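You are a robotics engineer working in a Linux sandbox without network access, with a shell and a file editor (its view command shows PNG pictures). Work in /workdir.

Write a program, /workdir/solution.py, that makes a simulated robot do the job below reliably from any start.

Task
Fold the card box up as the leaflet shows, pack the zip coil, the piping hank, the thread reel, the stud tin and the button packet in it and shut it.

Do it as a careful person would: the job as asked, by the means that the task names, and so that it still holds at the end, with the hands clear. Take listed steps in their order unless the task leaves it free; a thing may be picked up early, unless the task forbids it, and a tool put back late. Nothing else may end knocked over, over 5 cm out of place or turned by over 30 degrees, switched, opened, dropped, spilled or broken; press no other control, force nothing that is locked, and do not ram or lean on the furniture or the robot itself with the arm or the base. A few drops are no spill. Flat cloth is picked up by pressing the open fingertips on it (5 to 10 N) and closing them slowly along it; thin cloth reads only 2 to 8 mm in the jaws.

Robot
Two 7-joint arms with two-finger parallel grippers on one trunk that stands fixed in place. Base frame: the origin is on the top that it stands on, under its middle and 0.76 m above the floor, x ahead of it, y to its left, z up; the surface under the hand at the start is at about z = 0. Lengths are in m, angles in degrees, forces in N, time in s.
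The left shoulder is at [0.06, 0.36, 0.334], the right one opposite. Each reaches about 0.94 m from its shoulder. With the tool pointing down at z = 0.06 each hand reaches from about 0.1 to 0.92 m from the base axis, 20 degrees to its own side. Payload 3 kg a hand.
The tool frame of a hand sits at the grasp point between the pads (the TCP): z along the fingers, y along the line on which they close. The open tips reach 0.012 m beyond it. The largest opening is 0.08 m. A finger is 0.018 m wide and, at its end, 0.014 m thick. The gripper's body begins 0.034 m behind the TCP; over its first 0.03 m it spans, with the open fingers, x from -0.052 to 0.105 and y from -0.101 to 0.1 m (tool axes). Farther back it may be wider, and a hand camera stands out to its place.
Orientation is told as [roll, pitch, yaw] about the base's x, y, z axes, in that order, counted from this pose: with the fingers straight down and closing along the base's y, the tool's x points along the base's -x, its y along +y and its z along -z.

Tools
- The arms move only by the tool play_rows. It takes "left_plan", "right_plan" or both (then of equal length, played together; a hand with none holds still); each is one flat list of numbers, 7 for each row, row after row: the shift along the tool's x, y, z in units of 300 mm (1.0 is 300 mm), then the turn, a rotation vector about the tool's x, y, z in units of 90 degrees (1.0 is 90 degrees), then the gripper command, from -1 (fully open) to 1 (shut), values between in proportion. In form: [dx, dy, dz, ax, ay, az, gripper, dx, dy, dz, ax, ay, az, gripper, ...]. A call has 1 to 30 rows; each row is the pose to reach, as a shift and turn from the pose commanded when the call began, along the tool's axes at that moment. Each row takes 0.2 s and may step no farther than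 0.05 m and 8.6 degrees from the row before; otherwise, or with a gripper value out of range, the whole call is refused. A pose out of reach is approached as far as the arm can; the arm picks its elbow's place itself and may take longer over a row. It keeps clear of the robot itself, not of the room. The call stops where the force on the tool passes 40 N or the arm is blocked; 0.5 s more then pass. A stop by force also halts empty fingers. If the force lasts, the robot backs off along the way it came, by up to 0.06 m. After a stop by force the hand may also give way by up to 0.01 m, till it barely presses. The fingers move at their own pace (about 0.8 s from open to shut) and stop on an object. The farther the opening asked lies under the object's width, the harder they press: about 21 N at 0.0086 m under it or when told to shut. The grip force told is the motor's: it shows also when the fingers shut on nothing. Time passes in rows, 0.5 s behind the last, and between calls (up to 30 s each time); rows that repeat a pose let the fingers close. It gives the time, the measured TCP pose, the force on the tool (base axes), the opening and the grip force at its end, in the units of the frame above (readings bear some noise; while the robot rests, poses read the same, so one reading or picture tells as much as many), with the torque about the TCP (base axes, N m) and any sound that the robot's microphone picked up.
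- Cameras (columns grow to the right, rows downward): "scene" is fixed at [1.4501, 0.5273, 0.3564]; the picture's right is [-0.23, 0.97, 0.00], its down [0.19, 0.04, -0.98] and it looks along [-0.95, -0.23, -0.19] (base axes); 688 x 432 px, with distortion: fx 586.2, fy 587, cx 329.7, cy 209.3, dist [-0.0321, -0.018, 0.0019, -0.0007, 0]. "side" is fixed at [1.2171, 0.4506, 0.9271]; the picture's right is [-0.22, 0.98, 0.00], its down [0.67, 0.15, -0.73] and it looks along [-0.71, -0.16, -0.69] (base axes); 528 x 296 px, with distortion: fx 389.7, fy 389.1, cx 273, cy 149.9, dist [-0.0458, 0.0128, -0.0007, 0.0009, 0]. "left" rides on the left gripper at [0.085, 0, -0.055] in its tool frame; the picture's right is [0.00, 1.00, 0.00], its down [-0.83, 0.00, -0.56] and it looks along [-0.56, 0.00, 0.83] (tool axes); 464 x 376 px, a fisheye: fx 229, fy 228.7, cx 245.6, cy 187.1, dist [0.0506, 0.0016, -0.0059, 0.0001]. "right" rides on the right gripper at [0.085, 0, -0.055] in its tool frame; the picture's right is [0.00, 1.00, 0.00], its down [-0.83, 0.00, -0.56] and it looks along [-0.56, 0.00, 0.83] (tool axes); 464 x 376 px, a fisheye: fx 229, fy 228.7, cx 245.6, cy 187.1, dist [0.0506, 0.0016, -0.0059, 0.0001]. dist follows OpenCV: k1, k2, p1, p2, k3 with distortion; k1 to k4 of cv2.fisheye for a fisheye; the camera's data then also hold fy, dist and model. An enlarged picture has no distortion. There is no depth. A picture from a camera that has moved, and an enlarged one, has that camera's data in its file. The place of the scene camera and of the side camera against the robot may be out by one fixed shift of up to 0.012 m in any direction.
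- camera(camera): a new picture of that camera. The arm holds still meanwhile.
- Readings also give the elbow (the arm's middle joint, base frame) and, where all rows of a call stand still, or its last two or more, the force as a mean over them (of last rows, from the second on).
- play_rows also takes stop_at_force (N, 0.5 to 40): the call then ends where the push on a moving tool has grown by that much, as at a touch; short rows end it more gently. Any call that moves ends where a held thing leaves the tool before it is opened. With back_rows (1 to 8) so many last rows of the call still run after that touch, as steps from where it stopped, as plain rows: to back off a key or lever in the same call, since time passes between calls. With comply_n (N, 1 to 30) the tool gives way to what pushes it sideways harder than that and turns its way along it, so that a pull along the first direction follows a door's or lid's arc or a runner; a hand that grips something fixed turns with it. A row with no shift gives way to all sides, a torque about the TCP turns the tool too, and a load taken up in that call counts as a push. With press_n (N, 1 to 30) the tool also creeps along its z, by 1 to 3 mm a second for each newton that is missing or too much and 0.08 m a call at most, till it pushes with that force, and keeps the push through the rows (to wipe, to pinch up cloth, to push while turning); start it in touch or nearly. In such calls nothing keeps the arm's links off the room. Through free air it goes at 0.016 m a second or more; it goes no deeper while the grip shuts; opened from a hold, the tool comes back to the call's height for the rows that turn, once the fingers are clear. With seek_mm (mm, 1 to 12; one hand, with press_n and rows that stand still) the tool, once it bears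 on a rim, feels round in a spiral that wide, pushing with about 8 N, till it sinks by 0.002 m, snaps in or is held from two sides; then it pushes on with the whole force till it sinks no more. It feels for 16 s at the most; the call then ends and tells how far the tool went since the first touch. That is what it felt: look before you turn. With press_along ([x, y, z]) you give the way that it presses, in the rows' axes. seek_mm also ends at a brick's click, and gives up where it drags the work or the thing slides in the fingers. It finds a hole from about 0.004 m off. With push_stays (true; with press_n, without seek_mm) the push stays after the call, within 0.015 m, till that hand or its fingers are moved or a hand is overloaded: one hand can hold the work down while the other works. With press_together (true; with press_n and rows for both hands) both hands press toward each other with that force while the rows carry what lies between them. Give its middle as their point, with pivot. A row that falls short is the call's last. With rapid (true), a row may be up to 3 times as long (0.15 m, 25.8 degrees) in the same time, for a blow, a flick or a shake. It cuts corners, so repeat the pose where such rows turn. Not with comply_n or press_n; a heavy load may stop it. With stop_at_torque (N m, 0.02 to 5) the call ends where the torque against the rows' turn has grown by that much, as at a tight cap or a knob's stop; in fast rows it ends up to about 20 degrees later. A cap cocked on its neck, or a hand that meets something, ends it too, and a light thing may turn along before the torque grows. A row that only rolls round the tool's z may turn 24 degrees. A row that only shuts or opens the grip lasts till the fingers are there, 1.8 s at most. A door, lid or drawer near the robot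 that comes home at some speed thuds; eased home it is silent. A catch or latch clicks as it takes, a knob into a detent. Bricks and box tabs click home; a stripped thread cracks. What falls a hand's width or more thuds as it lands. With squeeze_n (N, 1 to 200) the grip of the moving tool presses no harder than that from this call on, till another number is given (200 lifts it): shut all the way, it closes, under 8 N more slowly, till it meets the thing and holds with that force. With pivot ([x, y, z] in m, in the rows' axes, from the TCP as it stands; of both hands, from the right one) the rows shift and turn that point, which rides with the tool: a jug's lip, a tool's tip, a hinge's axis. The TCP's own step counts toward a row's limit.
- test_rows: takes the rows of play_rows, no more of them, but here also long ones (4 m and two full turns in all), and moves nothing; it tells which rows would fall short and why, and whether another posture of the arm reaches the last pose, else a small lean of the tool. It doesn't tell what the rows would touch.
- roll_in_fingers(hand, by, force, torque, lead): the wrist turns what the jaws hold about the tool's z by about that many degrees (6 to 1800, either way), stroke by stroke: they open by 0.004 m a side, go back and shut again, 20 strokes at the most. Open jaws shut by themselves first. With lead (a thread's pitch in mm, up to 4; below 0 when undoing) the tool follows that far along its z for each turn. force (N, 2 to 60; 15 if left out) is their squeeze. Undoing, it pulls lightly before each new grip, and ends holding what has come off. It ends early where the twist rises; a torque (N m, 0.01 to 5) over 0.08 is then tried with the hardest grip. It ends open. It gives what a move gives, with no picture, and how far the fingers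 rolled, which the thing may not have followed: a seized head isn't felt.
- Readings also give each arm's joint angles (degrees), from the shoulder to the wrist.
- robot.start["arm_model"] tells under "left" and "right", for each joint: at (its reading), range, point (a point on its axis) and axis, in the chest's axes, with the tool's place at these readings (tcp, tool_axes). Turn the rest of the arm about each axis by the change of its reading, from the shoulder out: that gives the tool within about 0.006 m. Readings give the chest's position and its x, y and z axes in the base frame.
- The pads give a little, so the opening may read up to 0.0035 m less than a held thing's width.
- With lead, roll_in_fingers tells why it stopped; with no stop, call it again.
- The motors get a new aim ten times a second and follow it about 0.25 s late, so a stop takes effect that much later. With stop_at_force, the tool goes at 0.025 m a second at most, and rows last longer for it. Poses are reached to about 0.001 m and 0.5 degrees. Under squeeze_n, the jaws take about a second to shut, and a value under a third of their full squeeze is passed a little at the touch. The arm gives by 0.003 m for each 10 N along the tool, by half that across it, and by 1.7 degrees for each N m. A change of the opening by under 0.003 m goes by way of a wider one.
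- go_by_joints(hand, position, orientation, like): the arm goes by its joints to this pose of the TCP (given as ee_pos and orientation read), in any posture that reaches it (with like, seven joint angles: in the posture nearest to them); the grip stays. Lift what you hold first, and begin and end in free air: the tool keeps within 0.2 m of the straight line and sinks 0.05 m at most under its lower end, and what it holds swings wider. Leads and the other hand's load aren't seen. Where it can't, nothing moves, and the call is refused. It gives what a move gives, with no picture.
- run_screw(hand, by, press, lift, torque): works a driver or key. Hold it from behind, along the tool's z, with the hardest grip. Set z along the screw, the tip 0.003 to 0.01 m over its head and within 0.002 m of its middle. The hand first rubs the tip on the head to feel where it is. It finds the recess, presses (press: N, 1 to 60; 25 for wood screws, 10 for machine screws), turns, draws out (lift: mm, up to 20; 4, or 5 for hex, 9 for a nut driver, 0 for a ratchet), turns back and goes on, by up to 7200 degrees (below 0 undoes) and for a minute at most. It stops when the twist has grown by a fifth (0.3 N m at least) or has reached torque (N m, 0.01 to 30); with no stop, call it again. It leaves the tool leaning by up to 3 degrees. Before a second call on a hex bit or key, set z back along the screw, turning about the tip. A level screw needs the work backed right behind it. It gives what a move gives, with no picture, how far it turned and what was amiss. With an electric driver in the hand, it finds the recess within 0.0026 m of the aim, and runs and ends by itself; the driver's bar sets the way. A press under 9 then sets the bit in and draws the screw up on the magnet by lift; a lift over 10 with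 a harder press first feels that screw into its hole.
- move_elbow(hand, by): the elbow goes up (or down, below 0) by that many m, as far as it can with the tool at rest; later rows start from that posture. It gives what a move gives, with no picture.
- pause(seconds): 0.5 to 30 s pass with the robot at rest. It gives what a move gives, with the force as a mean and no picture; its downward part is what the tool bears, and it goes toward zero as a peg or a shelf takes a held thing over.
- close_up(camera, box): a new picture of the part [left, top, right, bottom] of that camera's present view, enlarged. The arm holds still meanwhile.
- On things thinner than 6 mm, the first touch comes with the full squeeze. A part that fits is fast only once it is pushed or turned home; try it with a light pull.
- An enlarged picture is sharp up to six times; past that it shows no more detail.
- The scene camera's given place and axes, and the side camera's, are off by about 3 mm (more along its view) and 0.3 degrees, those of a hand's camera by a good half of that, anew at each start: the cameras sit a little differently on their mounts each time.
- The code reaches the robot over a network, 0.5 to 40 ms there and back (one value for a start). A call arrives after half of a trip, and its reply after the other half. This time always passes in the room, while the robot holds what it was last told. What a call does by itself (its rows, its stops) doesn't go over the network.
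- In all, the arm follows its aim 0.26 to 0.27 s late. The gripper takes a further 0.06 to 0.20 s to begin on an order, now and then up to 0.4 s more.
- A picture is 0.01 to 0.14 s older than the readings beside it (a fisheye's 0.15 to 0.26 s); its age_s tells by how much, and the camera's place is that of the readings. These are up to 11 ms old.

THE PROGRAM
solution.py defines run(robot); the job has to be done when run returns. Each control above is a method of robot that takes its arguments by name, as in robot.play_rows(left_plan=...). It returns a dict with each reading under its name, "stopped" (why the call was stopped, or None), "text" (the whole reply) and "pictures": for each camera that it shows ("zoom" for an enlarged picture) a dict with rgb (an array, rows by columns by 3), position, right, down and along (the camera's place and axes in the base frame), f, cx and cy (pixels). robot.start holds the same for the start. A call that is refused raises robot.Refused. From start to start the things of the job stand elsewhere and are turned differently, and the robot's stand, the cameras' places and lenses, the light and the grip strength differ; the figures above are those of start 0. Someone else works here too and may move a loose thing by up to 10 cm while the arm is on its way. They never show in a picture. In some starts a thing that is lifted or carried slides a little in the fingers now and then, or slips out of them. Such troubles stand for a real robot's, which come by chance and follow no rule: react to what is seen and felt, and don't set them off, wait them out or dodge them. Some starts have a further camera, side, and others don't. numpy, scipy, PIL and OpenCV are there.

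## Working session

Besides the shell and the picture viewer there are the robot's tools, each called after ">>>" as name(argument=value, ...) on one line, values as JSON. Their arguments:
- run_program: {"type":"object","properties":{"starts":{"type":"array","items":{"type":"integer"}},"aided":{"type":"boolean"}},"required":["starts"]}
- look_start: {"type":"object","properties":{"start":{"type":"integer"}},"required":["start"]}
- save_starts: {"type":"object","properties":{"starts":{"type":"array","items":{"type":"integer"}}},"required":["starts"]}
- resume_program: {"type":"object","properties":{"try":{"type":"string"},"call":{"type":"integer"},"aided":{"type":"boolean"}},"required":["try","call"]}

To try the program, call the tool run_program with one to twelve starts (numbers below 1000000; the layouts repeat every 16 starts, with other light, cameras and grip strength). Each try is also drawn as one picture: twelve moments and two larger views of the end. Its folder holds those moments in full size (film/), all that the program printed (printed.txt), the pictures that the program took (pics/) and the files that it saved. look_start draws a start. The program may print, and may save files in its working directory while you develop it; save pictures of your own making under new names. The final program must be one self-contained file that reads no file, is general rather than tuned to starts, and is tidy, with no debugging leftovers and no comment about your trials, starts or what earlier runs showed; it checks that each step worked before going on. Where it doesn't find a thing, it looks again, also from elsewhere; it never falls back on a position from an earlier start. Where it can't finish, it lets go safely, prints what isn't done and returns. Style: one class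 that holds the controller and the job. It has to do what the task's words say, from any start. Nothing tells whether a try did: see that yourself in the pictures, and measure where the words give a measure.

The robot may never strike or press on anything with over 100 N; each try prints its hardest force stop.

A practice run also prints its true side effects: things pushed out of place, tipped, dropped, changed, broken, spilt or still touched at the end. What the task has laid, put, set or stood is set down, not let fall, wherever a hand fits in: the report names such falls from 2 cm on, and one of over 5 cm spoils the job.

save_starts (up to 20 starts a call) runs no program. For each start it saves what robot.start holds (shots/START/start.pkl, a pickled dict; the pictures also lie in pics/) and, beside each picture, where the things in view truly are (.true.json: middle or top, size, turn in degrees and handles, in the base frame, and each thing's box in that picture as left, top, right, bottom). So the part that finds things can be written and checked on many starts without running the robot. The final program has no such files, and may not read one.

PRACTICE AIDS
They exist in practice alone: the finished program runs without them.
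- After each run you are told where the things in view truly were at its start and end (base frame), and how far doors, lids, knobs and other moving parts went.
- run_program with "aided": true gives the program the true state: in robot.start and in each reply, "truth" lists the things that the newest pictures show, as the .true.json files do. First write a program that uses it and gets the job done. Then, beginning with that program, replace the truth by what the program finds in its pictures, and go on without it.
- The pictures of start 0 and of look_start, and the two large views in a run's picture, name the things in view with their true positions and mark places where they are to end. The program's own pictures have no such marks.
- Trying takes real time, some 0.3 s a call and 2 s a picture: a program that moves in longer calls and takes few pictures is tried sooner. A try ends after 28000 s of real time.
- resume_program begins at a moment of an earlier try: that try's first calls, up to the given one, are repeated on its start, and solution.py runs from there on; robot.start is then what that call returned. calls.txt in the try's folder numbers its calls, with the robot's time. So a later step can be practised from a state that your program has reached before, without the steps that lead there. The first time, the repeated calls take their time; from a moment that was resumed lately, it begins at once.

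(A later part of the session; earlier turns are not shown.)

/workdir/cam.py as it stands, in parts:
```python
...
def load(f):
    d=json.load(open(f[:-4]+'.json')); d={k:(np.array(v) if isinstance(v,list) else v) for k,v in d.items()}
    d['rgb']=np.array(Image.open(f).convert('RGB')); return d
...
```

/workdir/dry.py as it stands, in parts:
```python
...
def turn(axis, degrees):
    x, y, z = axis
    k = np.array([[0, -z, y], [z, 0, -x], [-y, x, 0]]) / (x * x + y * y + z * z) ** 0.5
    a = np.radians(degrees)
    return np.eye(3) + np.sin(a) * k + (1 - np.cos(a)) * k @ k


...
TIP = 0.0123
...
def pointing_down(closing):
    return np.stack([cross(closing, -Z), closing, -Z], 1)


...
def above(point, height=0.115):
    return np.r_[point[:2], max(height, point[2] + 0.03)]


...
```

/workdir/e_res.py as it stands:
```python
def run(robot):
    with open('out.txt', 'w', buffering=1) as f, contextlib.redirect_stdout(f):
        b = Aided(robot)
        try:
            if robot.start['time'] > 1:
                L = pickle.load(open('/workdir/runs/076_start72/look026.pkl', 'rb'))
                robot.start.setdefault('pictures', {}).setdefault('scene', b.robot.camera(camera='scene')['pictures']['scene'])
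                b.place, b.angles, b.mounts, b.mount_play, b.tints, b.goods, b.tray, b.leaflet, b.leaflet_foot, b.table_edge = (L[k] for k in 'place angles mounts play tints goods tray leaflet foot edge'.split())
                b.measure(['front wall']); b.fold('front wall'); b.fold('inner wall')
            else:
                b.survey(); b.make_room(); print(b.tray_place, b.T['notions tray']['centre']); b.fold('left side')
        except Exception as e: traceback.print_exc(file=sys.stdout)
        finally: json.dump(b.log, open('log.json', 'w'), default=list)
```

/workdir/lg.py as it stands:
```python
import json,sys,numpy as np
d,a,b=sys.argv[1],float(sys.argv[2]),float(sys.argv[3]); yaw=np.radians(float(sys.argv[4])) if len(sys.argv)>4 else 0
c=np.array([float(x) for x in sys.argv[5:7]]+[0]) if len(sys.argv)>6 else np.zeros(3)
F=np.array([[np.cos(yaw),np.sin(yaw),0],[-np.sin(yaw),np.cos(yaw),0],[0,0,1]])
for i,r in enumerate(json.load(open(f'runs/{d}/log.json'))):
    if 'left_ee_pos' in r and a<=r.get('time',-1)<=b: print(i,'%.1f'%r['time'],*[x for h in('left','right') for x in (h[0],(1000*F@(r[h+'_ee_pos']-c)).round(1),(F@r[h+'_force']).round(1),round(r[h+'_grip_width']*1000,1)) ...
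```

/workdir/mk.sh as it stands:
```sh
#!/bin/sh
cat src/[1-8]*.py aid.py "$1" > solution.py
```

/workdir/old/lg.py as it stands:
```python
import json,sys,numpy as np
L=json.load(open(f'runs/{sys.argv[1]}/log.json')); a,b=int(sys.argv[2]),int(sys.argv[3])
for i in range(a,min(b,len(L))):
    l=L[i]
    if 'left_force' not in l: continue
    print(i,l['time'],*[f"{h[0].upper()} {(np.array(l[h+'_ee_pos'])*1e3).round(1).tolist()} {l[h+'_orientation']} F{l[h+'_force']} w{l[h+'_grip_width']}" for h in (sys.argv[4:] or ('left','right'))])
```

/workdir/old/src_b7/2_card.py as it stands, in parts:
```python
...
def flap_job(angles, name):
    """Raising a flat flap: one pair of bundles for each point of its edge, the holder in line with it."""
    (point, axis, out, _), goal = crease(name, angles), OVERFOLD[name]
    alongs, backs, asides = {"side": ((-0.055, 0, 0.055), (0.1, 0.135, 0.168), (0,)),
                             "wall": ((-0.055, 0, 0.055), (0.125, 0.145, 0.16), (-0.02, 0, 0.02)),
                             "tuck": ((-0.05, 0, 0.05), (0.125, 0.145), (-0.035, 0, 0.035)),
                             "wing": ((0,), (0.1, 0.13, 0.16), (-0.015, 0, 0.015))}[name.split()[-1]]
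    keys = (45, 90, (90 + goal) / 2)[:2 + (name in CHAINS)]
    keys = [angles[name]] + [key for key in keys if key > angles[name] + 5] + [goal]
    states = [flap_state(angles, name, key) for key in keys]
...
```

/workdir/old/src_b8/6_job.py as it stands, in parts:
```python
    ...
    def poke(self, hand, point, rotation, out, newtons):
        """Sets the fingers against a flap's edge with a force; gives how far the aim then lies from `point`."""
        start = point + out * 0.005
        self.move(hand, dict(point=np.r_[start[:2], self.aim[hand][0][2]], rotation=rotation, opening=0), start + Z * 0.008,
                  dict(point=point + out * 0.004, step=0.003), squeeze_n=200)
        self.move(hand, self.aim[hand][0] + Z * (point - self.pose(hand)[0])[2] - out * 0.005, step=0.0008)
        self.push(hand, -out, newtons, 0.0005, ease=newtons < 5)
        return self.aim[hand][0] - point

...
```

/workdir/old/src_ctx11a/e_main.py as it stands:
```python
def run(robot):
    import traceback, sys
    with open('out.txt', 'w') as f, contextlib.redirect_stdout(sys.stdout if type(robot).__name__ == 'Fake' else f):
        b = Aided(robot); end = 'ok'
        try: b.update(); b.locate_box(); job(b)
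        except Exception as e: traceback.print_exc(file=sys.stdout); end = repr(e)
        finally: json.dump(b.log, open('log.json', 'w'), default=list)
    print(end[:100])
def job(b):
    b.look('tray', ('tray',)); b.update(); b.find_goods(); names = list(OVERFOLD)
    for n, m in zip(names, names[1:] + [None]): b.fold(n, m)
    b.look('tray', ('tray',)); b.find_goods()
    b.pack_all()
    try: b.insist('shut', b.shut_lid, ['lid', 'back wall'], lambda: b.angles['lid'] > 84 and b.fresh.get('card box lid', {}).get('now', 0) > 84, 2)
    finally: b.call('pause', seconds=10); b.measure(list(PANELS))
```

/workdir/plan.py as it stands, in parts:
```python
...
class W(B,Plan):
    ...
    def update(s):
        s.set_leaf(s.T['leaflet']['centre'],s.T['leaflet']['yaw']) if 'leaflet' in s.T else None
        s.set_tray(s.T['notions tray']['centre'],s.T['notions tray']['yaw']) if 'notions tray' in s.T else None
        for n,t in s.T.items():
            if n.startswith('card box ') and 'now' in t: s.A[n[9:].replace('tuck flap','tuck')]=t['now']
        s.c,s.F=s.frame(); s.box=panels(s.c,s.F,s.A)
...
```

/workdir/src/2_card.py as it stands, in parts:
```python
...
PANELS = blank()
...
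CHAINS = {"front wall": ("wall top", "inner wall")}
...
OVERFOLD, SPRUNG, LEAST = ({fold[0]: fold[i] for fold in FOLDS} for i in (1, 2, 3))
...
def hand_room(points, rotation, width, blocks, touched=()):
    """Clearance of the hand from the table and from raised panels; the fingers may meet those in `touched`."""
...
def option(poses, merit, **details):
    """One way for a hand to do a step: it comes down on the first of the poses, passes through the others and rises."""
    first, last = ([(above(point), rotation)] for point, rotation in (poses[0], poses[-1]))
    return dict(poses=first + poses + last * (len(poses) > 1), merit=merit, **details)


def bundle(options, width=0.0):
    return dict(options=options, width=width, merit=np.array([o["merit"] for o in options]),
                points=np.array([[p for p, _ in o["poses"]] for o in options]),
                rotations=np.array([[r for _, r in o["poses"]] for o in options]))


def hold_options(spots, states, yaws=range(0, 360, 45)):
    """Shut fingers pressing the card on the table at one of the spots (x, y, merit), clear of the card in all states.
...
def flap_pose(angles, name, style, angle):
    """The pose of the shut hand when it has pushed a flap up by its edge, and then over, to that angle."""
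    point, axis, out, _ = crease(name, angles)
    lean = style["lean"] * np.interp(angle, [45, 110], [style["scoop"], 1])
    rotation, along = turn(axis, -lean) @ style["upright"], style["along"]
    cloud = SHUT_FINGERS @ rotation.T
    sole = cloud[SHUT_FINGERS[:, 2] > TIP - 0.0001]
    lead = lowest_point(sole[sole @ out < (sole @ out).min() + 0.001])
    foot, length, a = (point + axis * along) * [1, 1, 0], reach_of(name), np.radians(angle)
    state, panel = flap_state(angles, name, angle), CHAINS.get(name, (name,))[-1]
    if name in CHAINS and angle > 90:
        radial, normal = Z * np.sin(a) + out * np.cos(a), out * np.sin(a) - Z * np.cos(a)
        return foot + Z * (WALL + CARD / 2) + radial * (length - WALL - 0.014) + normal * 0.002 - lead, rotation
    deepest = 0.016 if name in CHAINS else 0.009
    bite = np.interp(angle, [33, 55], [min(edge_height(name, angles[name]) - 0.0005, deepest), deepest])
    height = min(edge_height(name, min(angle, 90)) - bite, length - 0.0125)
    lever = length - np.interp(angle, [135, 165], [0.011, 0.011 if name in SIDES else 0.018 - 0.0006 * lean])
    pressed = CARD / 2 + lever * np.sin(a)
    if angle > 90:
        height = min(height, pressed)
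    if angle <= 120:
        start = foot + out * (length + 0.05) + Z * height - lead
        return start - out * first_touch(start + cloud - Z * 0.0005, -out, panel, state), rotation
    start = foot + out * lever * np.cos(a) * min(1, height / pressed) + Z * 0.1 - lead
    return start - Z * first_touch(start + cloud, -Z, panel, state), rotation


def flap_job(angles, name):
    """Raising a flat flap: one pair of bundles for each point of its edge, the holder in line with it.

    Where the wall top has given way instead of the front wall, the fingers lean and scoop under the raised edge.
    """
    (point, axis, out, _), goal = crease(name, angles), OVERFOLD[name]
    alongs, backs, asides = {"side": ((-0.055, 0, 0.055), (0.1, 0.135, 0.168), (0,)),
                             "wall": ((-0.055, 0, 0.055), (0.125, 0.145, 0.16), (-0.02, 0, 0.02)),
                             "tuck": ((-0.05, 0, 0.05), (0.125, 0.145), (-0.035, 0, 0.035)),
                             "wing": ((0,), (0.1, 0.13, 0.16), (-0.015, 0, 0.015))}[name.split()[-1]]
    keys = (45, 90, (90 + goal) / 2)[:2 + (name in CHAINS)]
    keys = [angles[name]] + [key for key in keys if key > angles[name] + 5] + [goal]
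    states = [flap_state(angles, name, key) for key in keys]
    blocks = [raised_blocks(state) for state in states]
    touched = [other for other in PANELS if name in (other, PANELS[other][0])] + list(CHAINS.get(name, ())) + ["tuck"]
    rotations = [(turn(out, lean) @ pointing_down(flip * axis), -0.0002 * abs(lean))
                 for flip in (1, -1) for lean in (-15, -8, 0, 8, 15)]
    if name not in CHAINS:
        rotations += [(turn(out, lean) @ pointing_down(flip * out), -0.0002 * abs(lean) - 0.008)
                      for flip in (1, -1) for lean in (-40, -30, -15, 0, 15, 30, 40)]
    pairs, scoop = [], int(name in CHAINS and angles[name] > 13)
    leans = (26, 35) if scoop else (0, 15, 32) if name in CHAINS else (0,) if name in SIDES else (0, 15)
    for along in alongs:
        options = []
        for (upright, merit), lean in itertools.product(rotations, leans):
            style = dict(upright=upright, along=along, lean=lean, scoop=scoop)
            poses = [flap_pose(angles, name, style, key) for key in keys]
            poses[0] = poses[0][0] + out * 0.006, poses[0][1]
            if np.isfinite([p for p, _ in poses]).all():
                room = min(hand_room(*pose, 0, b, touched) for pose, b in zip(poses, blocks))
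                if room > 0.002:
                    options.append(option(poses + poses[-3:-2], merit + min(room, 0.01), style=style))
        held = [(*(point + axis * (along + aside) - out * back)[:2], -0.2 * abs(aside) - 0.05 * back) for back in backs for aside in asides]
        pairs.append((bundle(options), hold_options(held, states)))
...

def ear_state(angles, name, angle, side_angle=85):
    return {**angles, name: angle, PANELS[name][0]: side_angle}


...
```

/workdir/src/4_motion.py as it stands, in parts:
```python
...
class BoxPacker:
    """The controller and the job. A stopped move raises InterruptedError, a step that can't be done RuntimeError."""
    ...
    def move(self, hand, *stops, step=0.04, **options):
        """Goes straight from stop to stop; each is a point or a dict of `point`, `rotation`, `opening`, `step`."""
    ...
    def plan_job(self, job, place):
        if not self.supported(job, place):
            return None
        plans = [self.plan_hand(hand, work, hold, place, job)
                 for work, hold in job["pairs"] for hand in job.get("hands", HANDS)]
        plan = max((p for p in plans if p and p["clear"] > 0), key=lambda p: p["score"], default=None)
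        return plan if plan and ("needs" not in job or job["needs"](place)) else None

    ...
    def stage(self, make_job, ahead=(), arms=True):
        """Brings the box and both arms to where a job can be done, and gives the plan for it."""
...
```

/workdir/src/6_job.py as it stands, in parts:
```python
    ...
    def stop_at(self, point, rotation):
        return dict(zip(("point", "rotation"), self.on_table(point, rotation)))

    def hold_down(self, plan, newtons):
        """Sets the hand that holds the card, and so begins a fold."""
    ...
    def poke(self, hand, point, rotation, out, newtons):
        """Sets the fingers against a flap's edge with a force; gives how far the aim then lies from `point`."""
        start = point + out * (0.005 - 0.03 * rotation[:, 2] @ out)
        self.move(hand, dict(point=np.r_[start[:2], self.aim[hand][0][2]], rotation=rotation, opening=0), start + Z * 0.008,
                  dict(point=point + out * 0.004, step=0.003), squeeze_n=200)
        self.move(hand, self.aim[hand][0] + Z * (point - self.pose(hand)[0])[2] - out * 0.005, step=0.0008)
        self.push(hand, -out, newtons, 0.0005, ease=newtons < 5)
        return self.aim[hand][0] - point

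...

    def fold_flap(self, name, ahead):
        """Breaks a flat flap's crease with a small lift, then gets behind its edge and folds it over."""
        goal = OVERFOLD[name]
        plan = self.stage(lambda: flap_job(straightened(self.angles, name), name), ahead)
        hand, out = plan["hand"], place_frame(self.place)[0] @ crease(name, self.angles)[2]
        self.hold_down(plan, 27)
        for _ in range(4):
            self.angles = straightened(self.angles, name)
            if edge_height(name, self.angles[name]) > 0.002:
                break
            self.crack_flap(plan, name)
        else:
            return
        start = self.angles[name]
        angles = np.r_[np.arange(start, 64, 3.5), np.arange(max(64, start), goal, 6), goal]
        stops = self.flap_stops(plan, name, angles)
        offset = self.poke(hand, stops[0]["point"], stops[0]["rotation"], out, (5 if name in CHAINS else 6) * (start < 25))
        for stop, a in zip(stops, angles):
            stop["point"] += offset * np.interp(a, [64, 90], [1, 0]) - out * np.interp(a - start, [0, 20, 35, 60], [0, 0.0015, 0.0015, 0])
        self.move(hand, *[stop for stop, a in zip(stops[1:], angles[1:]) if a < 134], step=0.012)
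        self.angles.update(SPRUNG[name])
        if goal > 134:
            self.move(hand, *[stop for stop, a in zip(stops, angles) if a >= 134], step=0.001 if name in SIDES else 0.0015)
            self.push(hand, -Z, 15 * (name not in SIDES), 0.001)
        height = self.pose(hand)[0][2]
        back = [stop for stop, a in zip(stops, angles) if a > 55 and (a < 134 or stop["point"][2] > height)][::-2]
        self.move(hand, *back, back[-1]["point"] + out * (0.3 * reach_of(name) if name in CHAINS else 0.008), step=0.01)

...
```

```bash
cd /workdir; cat runs/078_start72/out.txt | cut -c1-170; python3 lg.py 078_start72 380 450 -78.6 .335 .315 | cut -c1-130 | uniq -f2
```

```text
   L1 #3 t=386 q0.59  WT:29 LS:90 LFE:76 LBE:94 RS:91 RFE:76 RBE:96 [  0.335   0.315 -78.565] moved 2
fold the front wall
  #8 right works, clear 0.014 [  0. -26. 180.] hold [-0.055 -0.003  0.018] [  0.  20. 135.]
   L3 #24 t=417 q0.53  WT:26 IW:6 LS:87 LFE:76 LBE:94 RS:89 RFE:75 RBE:97 [  0.336   0.316 -78.749] moved 1 TRUE WT:33
fold the front wall
   L4 #29 t=421 q0.55   [  0.336   0.316 -78.764] moved 1 TRUE WT:33
  #29 right works, clear 0.015 [  0. -26. 180.] hold [-0.055 -0.003  0.018] [  0.  20. 135.]
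   L5 #44 t=446 q0.52  WT:33 IW:-1 LS:86 LFE:76 LBE:98 RS:89 RFE:74 RBE:97 [  0.337   0.317 -78.727] moved 1
fold the front wall
  #49 right works, clear 0.017 [  0. -26. 180.] hold [-0.055 -0.003  0.018] [  0.  20. 135.]
   L7 #66 t=477 q0.52  FW:1 WT:23 IW:7 LS:86 LFE:76 LBE:98 RS:89 RFE:75 RBE:96 [  0.337   0.318 -78.768] moved 1 TRUE WT:33
fold the front wall
   L8 #71 t=481 q0.55   [  0.337   0.318 -78.824] moved 0 TRUE WT:33
  #71 right works, clear 0.017 [  0. -26. 180.] hold [-0.055 -0.003  0.018] [  0.  20. 135.]
   L9 #87 t=507 q0.54  WT:28 IW:4 LS:88 LFE:76 LBE:97 RS:89 RFE:76 RBE:97 [  0.337   0.318 -78.818] moved 1 TRUE WT:33
fold the front wall
   L10 #92 t=511 q0.55   [  0.337   0.318 -78.857] moved 0 TRUE WT:33
  #92 right works, clear 0.018 [  0. -26. 180.] hold [-0.055 -0.003  0.018] [  0.  20. 135.]
   L11 #107 t=536 q0.52  WT:31 LS:85 LFE:76 LBE:98 RS:89 RFE:74 RBE:96 [  0.337   0.318 -78.826] moved 0
Traceback (most recent call last):
  File "solution.py", line 2219, in run
    b.measure(['front wall']); b.fold('front wall'); b.fold('inner wall')
                               ~~~~~~^^^^^^^^^^^^^^
  File "solution.py", line 2124, in fold
    self.insist(f"fold the {name}", lambda: work(ahead), list(SPRUNG[name]), lack.get(name, lambda: LEAST[name] - self.angles[name]))
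    ~~~~~~~~~~~^^^^^^^^^^^^^^^^^^^^^^^^^^^^^^^^^^^^^^^^^^^^^^^^^^^^^^^^^^^^^^^^^^^^^^^^^^^^^^^^^^^^^^^^^^^^^^^^^^^^^^^^^^^^^^^^^^^^^^
  File "solution.py", line 2115, in insist
    raise RuntimeError(f"it didn't manage to {task}")
RuntimeError: it didn't manage to fold the front wall
0 386.0 l [-70.3  -8.4 115.2] [ 1.   0.3 -0.5] 0.1 r [180.4  -0.3 123.4] [ 0.2  0.3 -0.3] 0.0
4 389.1 l [-55.2  -2.7 114.7] [-0.1 -1.1  0.3] 0.1 r [ 1.802e+02 -1.000e-01  1.235e+02] [ 0.2  0.3 -0.2] 0.0
5 390.6 l [-55.1  -2.8 114.7] [-0.7 -0.4  0.1] 0.1 r [205.9   0.3 114.7] [-0.   0.3 -0.1] 0.0
9 393.6 l [-55.7  -2.2  17.3] [ 1.6 -1.8 13. ] 0.1 r [205.8   0.  115.2] [-0.1  0.3  0. ] 0.0
10 395.1 l [-55.7  -2.1  17.1] [ 3.1 -5.1 26. ] 0.1 r [2.058e+02 1.000e-01 1.152e+02] [ 0.3  0.  -0.2] 0.0
11 397.6 l [-55.8  -2.   17.1] [ 2.7 -5.4 24.1] 0.1 r [2.036e+02 2.000e-01 2.380e+01] [-0.1 -0.3 -0.4] 0.0
12 399.6 l [-55.9  -2.   17.1] [ 3.3 -4.3 24.8] 0.1 r [198.5   0.2  23.5] [ 0.1 -0.4  0.4] 0.0
13 400.9 l [-55.9  -2.   17.1] [ 1.8 -4.1 24.8] 0.1 r [196.6  -0.4  22.5] [-0.3 -0.5 -0.4] 0.0
14 402.2 l [-55.9  -1.9  17.1] [ 3.7 -4.1 24.3] 0.1 r [194.8   0.3  23. ] [-0.2 -1.2  0. ] 0.0
15 403.6 l [-56.   -1.9  17.1] [ 3.6 -4.3 23.6] 0.1 r [193.4   0.2  23.5] [ 1.7 -0.3 -0.4] 0.0
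16 404.7 l [-56.   -1.9  17.1] [ 2.9 -4.5 24.6] 0.1 r [1.93e+02 1.00e-01 2.39e+01] [ 3.2 -0.9  1.8] 0.0
17 405.6 l [-56.2  -1.7  17.1] [ 1.9 -4.3 25.1] 0.1 r [1.926e+02 1.000e-01 2.420e+01] [ 5.5 -0.3  2.4] 0.0
18 410.8 l [-56.3  -1.7  17.1] [ 2.7 -3.1 23.5] 0.1 r [ 83.2   0.4 102. ] [-0.1 -0.3 -0.1] 0.0
19 414.3 l [-56.4  -1.6  17.1] [ 2.  -4.2 24.1] 0.1 r [180.1   0.2  83.5] [-0.4  0.5  0.3] 0.0
20 415.4 l [-56.4  -1.6  17.1] [ 2.1 -3.9 24.9] 0.1 r [180.5   0.2 115.8] [ 0.1  0.2 -0.5] 0.0
21 417.1 l [-56.5  -1.9 115.1] [-0.4 -0.2  0.2] 0.1 r [180.4   0.2 115.4] [0.  0.1 0.1] 0.0
25 419.7 l [-56.7  -1.7 115.3] [-0.1  0.1  0.7] 0.1 r [180.2   0.3 115.5] [ 0.6 -0.6  0.4] 0.0
26 420.7 l [-56.7  -1.8 115.4] [-0.1 -1.  -0.4] 0.1 r [203.8  -0.6 115. ] [-0.4 -0.9  0.4] 0.0
30 423.6 l [-57.3  -1.3  17.3] [ 0.5 -2.2 12.5] 0.1 r [ 2.039e+02 -2.000e-01  1.151e+02] [-0.4 -0.  -0.4] 0.0
31 425.2 l [-57.3  -1.3  17. ] [ 3.9 -5.9 30.7] 0.1 r [203.9  -0.3 115.2] [0.7 0.9 0.8] 0.0
32 427.7 l [-57.4  -1.1  17. ] [ 3.9 -6.  29.5] 0.1 r [201.9   0.5  24.1] [ 0.4  0.4 -0.3] 0.0
33 429.7 l [-57.4  -1.1  17. ] [ 3.5 -5.7 29. ] 0.1 r [196.9   0.2  23.9] [-0.7 -0.4  0.3] 0.0
34 431.0 l [-57.5  -0.9  17. ] [ 3.4 -5.5 28.5] 0.1 r [194.5   0.7  24.1] [-0.2 -0.1 -0.5] 0.0
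35 432.3 l [-57.5  -0.9  17. ] [ 4.1 -5.2 29.1] 0.1 r [193.4   0.4  23.1] [ 0.1  0.3 -0.1] 0.0
36 433.6 l [-57.6  -0.8  17. ] [ 3.4 -4.6 29.2] 0.1 r [192.4   0.3  24.1] [2.2 0.6 1.3] 0.0
37 434.8 l [-57.8  -0.5  17.2] [ 2.3 -4.7 28.3] 0.1 r [191.9   0.7  24.5] [ 6.2 -1.3  3.1] 0.0
38 439.9 l [-58.   -0.3  17.2] [ 3.2 -4.6 28.8] 0.1 r [ 82.2   0.7 102.6] [-0.1 -0.6 -0.4] 0.0
39 443.4 l [-58.   -0.3  17.2] [ 1.6 -4.6 27.8] 0.1 r [179.7   1.3  82.3] [ 0.2  0.6 -0.2] 0.0
40 444.4 l [-58.   -0.2  17.2] [ 2.9 -3.8 28. ] 0.1 r [179.5   1.9 115. ] [-1.1 -0.5 -0.2] 0.0
41 446.1 l [-58.1  -0.  114.9] [0.1 0.7 0. ] 0.1 r [179.5   2.1 114.6] [0.4 0.5 0.1] 0.0
45 448.6 l [-56.8  -0.5 115.1] [-0.8 -0.4  0.1] 0.1 r [179.3   2.  114.6] [ 0.1 -0.2 -1. ] 0.0
46 449.6 l [-56.8  -0.5 115. ] [-0.3  0.4  0.4] 0.1 r [203.6   1.5 114.7] [-0.5  0.3  0.6] 0.0
```

```bash
cd /workdir; cat > sub.py <<'E'
def sub(p,*pairs):
    s=open(p).read()
    for a,b in pairs:
        assert s.count(a)==1,(a,s.count(a)); s=s.replace(a,b)
    open(p,'w').write(s)
E
python3 - <<'E'
from sub import sub
sub('src/6_job.py',
('start = point + out * (0.005 - 0.03 * rotation[:, 2] @ out)\n','start = point + out * 0.005\n'),
('''        goal = OVERFOLD[name]
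        plan = self.stage(lambda: flap_job''','''        if sum(self.angles[panel] for panel in CHAINS.get(name, ())) > 20:
            return self.scoop_front()
        goal = OVERFOLD[name]
        plan = self.stage(lambda: flap_job'''),
('''    def fold_flap(self''','''    def scoop_front(self):
        """Raises the front wall from close to the wall top, whose crease has given way instead."""
        plan = self.stage(lambda: scoop_job(self.angles))
        self.hold_down(plan, 22)
        first, *stops = [dict(self.stop_at(*pose), step=0.005) for pose in plan["work"]["poses"][1:-1]]
        self.move(plan["hand"], dict(point=above(first["point"]), opening=0), first["point"] + Z * 0.012, first, step=0.025, squeeze_n=200)
        self.move(plan["hand"], *stops)
        self.angles["front wall"] = 36

    def fold_flap(self'''))
sub('src/2_card.py',
('[style["scoop"], 1])','[0, 1])'),
('''the holder in line with it.

    Where the wall top has given way instead of the front wall, the fingers lean and scoop under the raised edge.
    """''','''the holder in line with it."""'''),
('''    pairs, scoop = [], int(name in CHAINS and angles[name] > 13)
    leans = (26, 35) if scoop else (0, 15, 32)''','''    pairs, leans = [], (0, 15, 32)'''),
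(', scoop=scoop)',')'),
('(0.125, 0.145, 0.16), (-0.02','(0.12, 0.133, 0.146), (-0.02'),
('''def ear_state(''','''def scoop_job(angles):
    """Shut fingers lean in under the inner wall, close to the wall top, and follow the front wall's arc."""
    keys, lean = np.linspace(max(angles["front wall"], 0), 90, 7), turn(Y, 35)
    arc = [PANELS["front wall"][1] + turn(Y, -key - 9.5) @ X * 0.065 + lean @ (0.009, 0, TIP) for key in keys]
    poses = [(point, lean @ pointing_down(Y)) for point in (arc[0] + 0.06 * X, *arc, arc[4] + 0.06 * X)]
    states = [{**angles, "front wall": key} for key in keys[::3]]
    spots = [(x, 0, 0.3 * x) for x in (-0.05, -0.03, -0.01, 0.01)]
    return dict(pairs=[(bundle([option(poses, 0)]), hold_options(spots, states))], states=states)


def ear_state('''))
E
./mk.sh e_res.py; cat > t.py <<'E'
import pickle,numpy as np,solution as S
L=pickle.load(open('runs/076_start72/look026.pkl','rb'))
class R: start=L['readings']
b=S.BoxPacker(R)
b.place, b.angles, b.mounts, b.mount_play, b.tints, b.goods, b.tray, b.leaflet, b.leaflet_foot, b.table_edge = (L[k] for k in 'place angles mounts play tints goods tray leaflet foot edge'.split())
b.angles.update({'front wall':0,'wall top':33})
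j=S.scoop_job(b.angles); o=j['pairs'][0][0]['options'][0]
print(np.array([p for p,_ in o['poses']]).round(4), o['poses'][0][1].round(2), [S.hand_room(*p,0,{}) .round(3) for p in o['poses']])
for pl in (b.place,[.318,.18,-48],[.345,.37,-126],[.407,.159,-48]):
    p=b.plan_job(j,np.array(pl)); print(p and (p['hand'],p['clear'],p['hold']['poses'][1]))
E
timeout 100 python3 t.py
```

```text
[[0.225  0.     0.115 ]
 [0.225  0.     0.0171]
 [0.165  0.     0.0171]
 [0.1601 0.     0.0334]
 [0.1511 0.     0.0478]
 [0.1387 0.     0.0593]
 [0.1237 0.     0.0673]
 [0.1072 0.     0.0711]
 [0.0902 0.     0.0705]
 [0.1837 0.     0.0673]
 [0.1837 0.     0.115 ]] [[-0.82  0.   -0.57]
 [ 0.    1.    0.  ]
 [ 0.57  0.   -0.82]] [np.float64(0.118), np.float64(0.02), np.float64(0.02), np.float64(0.036), np.float64(0.051), np.float64(0.062), np.float64(0.07), np.float64(0.074), np.float64(0.074), np.float64(0.07), np.float64(0.118)]
('right', np.float64(0.001310788094997406), (array([-0.04699452, -0.00300548,  0.0176364 ]), array([[-0.66446302,  0.70710678,  0.24184476],
       [ 0.66446302,  0.70710678, -0.24184476],
       [-0.34202014,  0.        , -0.93969262]])))
('left', np.float64(0.008971585292765157), (array([-0.04699452,  0.00300548,  0.0176364 ]), array([[-0.66446302, -0.70710678,  0.24184476],
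       [-0.66446302,  0.70710678,  0.24184476],
       [-0.34202014,  0.        , -0.93969262]])))
('right', np.float64(0.007882624864578247), (array([-0.04699452,  0.00300548,  0.0176364 ]), array([[-0.66446302, -0.70710678,  0.24184476],
       [-0.66446302,  0.70710678,  0.24184476],
       [-0.34202014,  0.        , -0.93969262]])))
('right', np.float64(0.01012528991814119), (array([-0.04699452, -0.00300548,  0.0176364 ]), array([[-0.66446302,  0.70710678,  0.24184476],
       [ 0.66446302,  0.70710678, -0.24184476],
       [-0.34202014,  0.        , -0.93969262]])))
```

```bash
cd /workdir && wc -l src/*.py && cat mk.sh e_res.py e_main.py dryall.sh
```

```text
   227 src/1_arm.py
   463 src/2_card.py
   345 src/3_sight.py
   518 src/4_motion.py
   179 src/5_look.py
   434 src/6_job.py
     2 src/9_run.py
  2168 total
#!/bin/sh
cat src/[1-8]*.py aid.py "$1" > solution.py
def run(robot):
    with open('out.txt', 'w', buffering=1) as f, contextlib.redirect_stdout(f):
        b = Aided(robot)
        try:
            if robot.start['time'] > 1:
                L = pickle.load(open('/workdir/runs/076_start72/look026.pkl', 'rb'))
                robot.start.setdefault('pictures', {}).setdefault('scene', b.robot.camera(camera='scene')['pictures']['scene'])
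                b.place, b.angles, b.mounts, b.mount_play, b.tints, b.goods, b.tray, b.leaflet, b.leaflet_foot, b.table_edge = (L[k] for k in 'place angles mounts play tints goods tray leaflet foot edge'.split())
                b.measure(['front wall']); b.fold('front wall'); b.fold('inner wall')
            else:
                b.survey(); b.make_room(); print(b.tray_place, b.T['notions tray']['centre']); b.fold('left side')
        except Exception as e: traceback.print_exc(file=sys.stdout)
        finally: json.dump(b.log, open('log.json', 'w'), default=list)
def run(robot):
    with open('out.txt', 'w', buffering=1) as f, contextlib.redirect_stdout(sys.stdout if type(robot).__name__ == 'Fake' else f):
        b = Aided(robot)
        try: b.run()
        except Exception as e: traceback.print_exc(file=sys.stdout)
        finally: json.dump(b.log, open('log.json', 'w'), default=list)
    if type(robot).__name__ != 'Fake': print(open('out.txt').read().splitlines()[-1][:90])
#!/bin/sh
export OMP_NUM_THREADS=1 OPENBLAS_NUM_THREADS=1
cat src/[1-8]*.py aid.py e_main.py > dry.py; rm -f w/f/*
echo ${@:-0 1 2 3 4 5 6 7 8 9 10 11 12 13 14 15} | tr ' ' '\n' | xargs -P ${P:-2} -I{} sh -c 'timeout 900 python3 -u fake.py {} > w/f/{}.txt 2>&1'
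```

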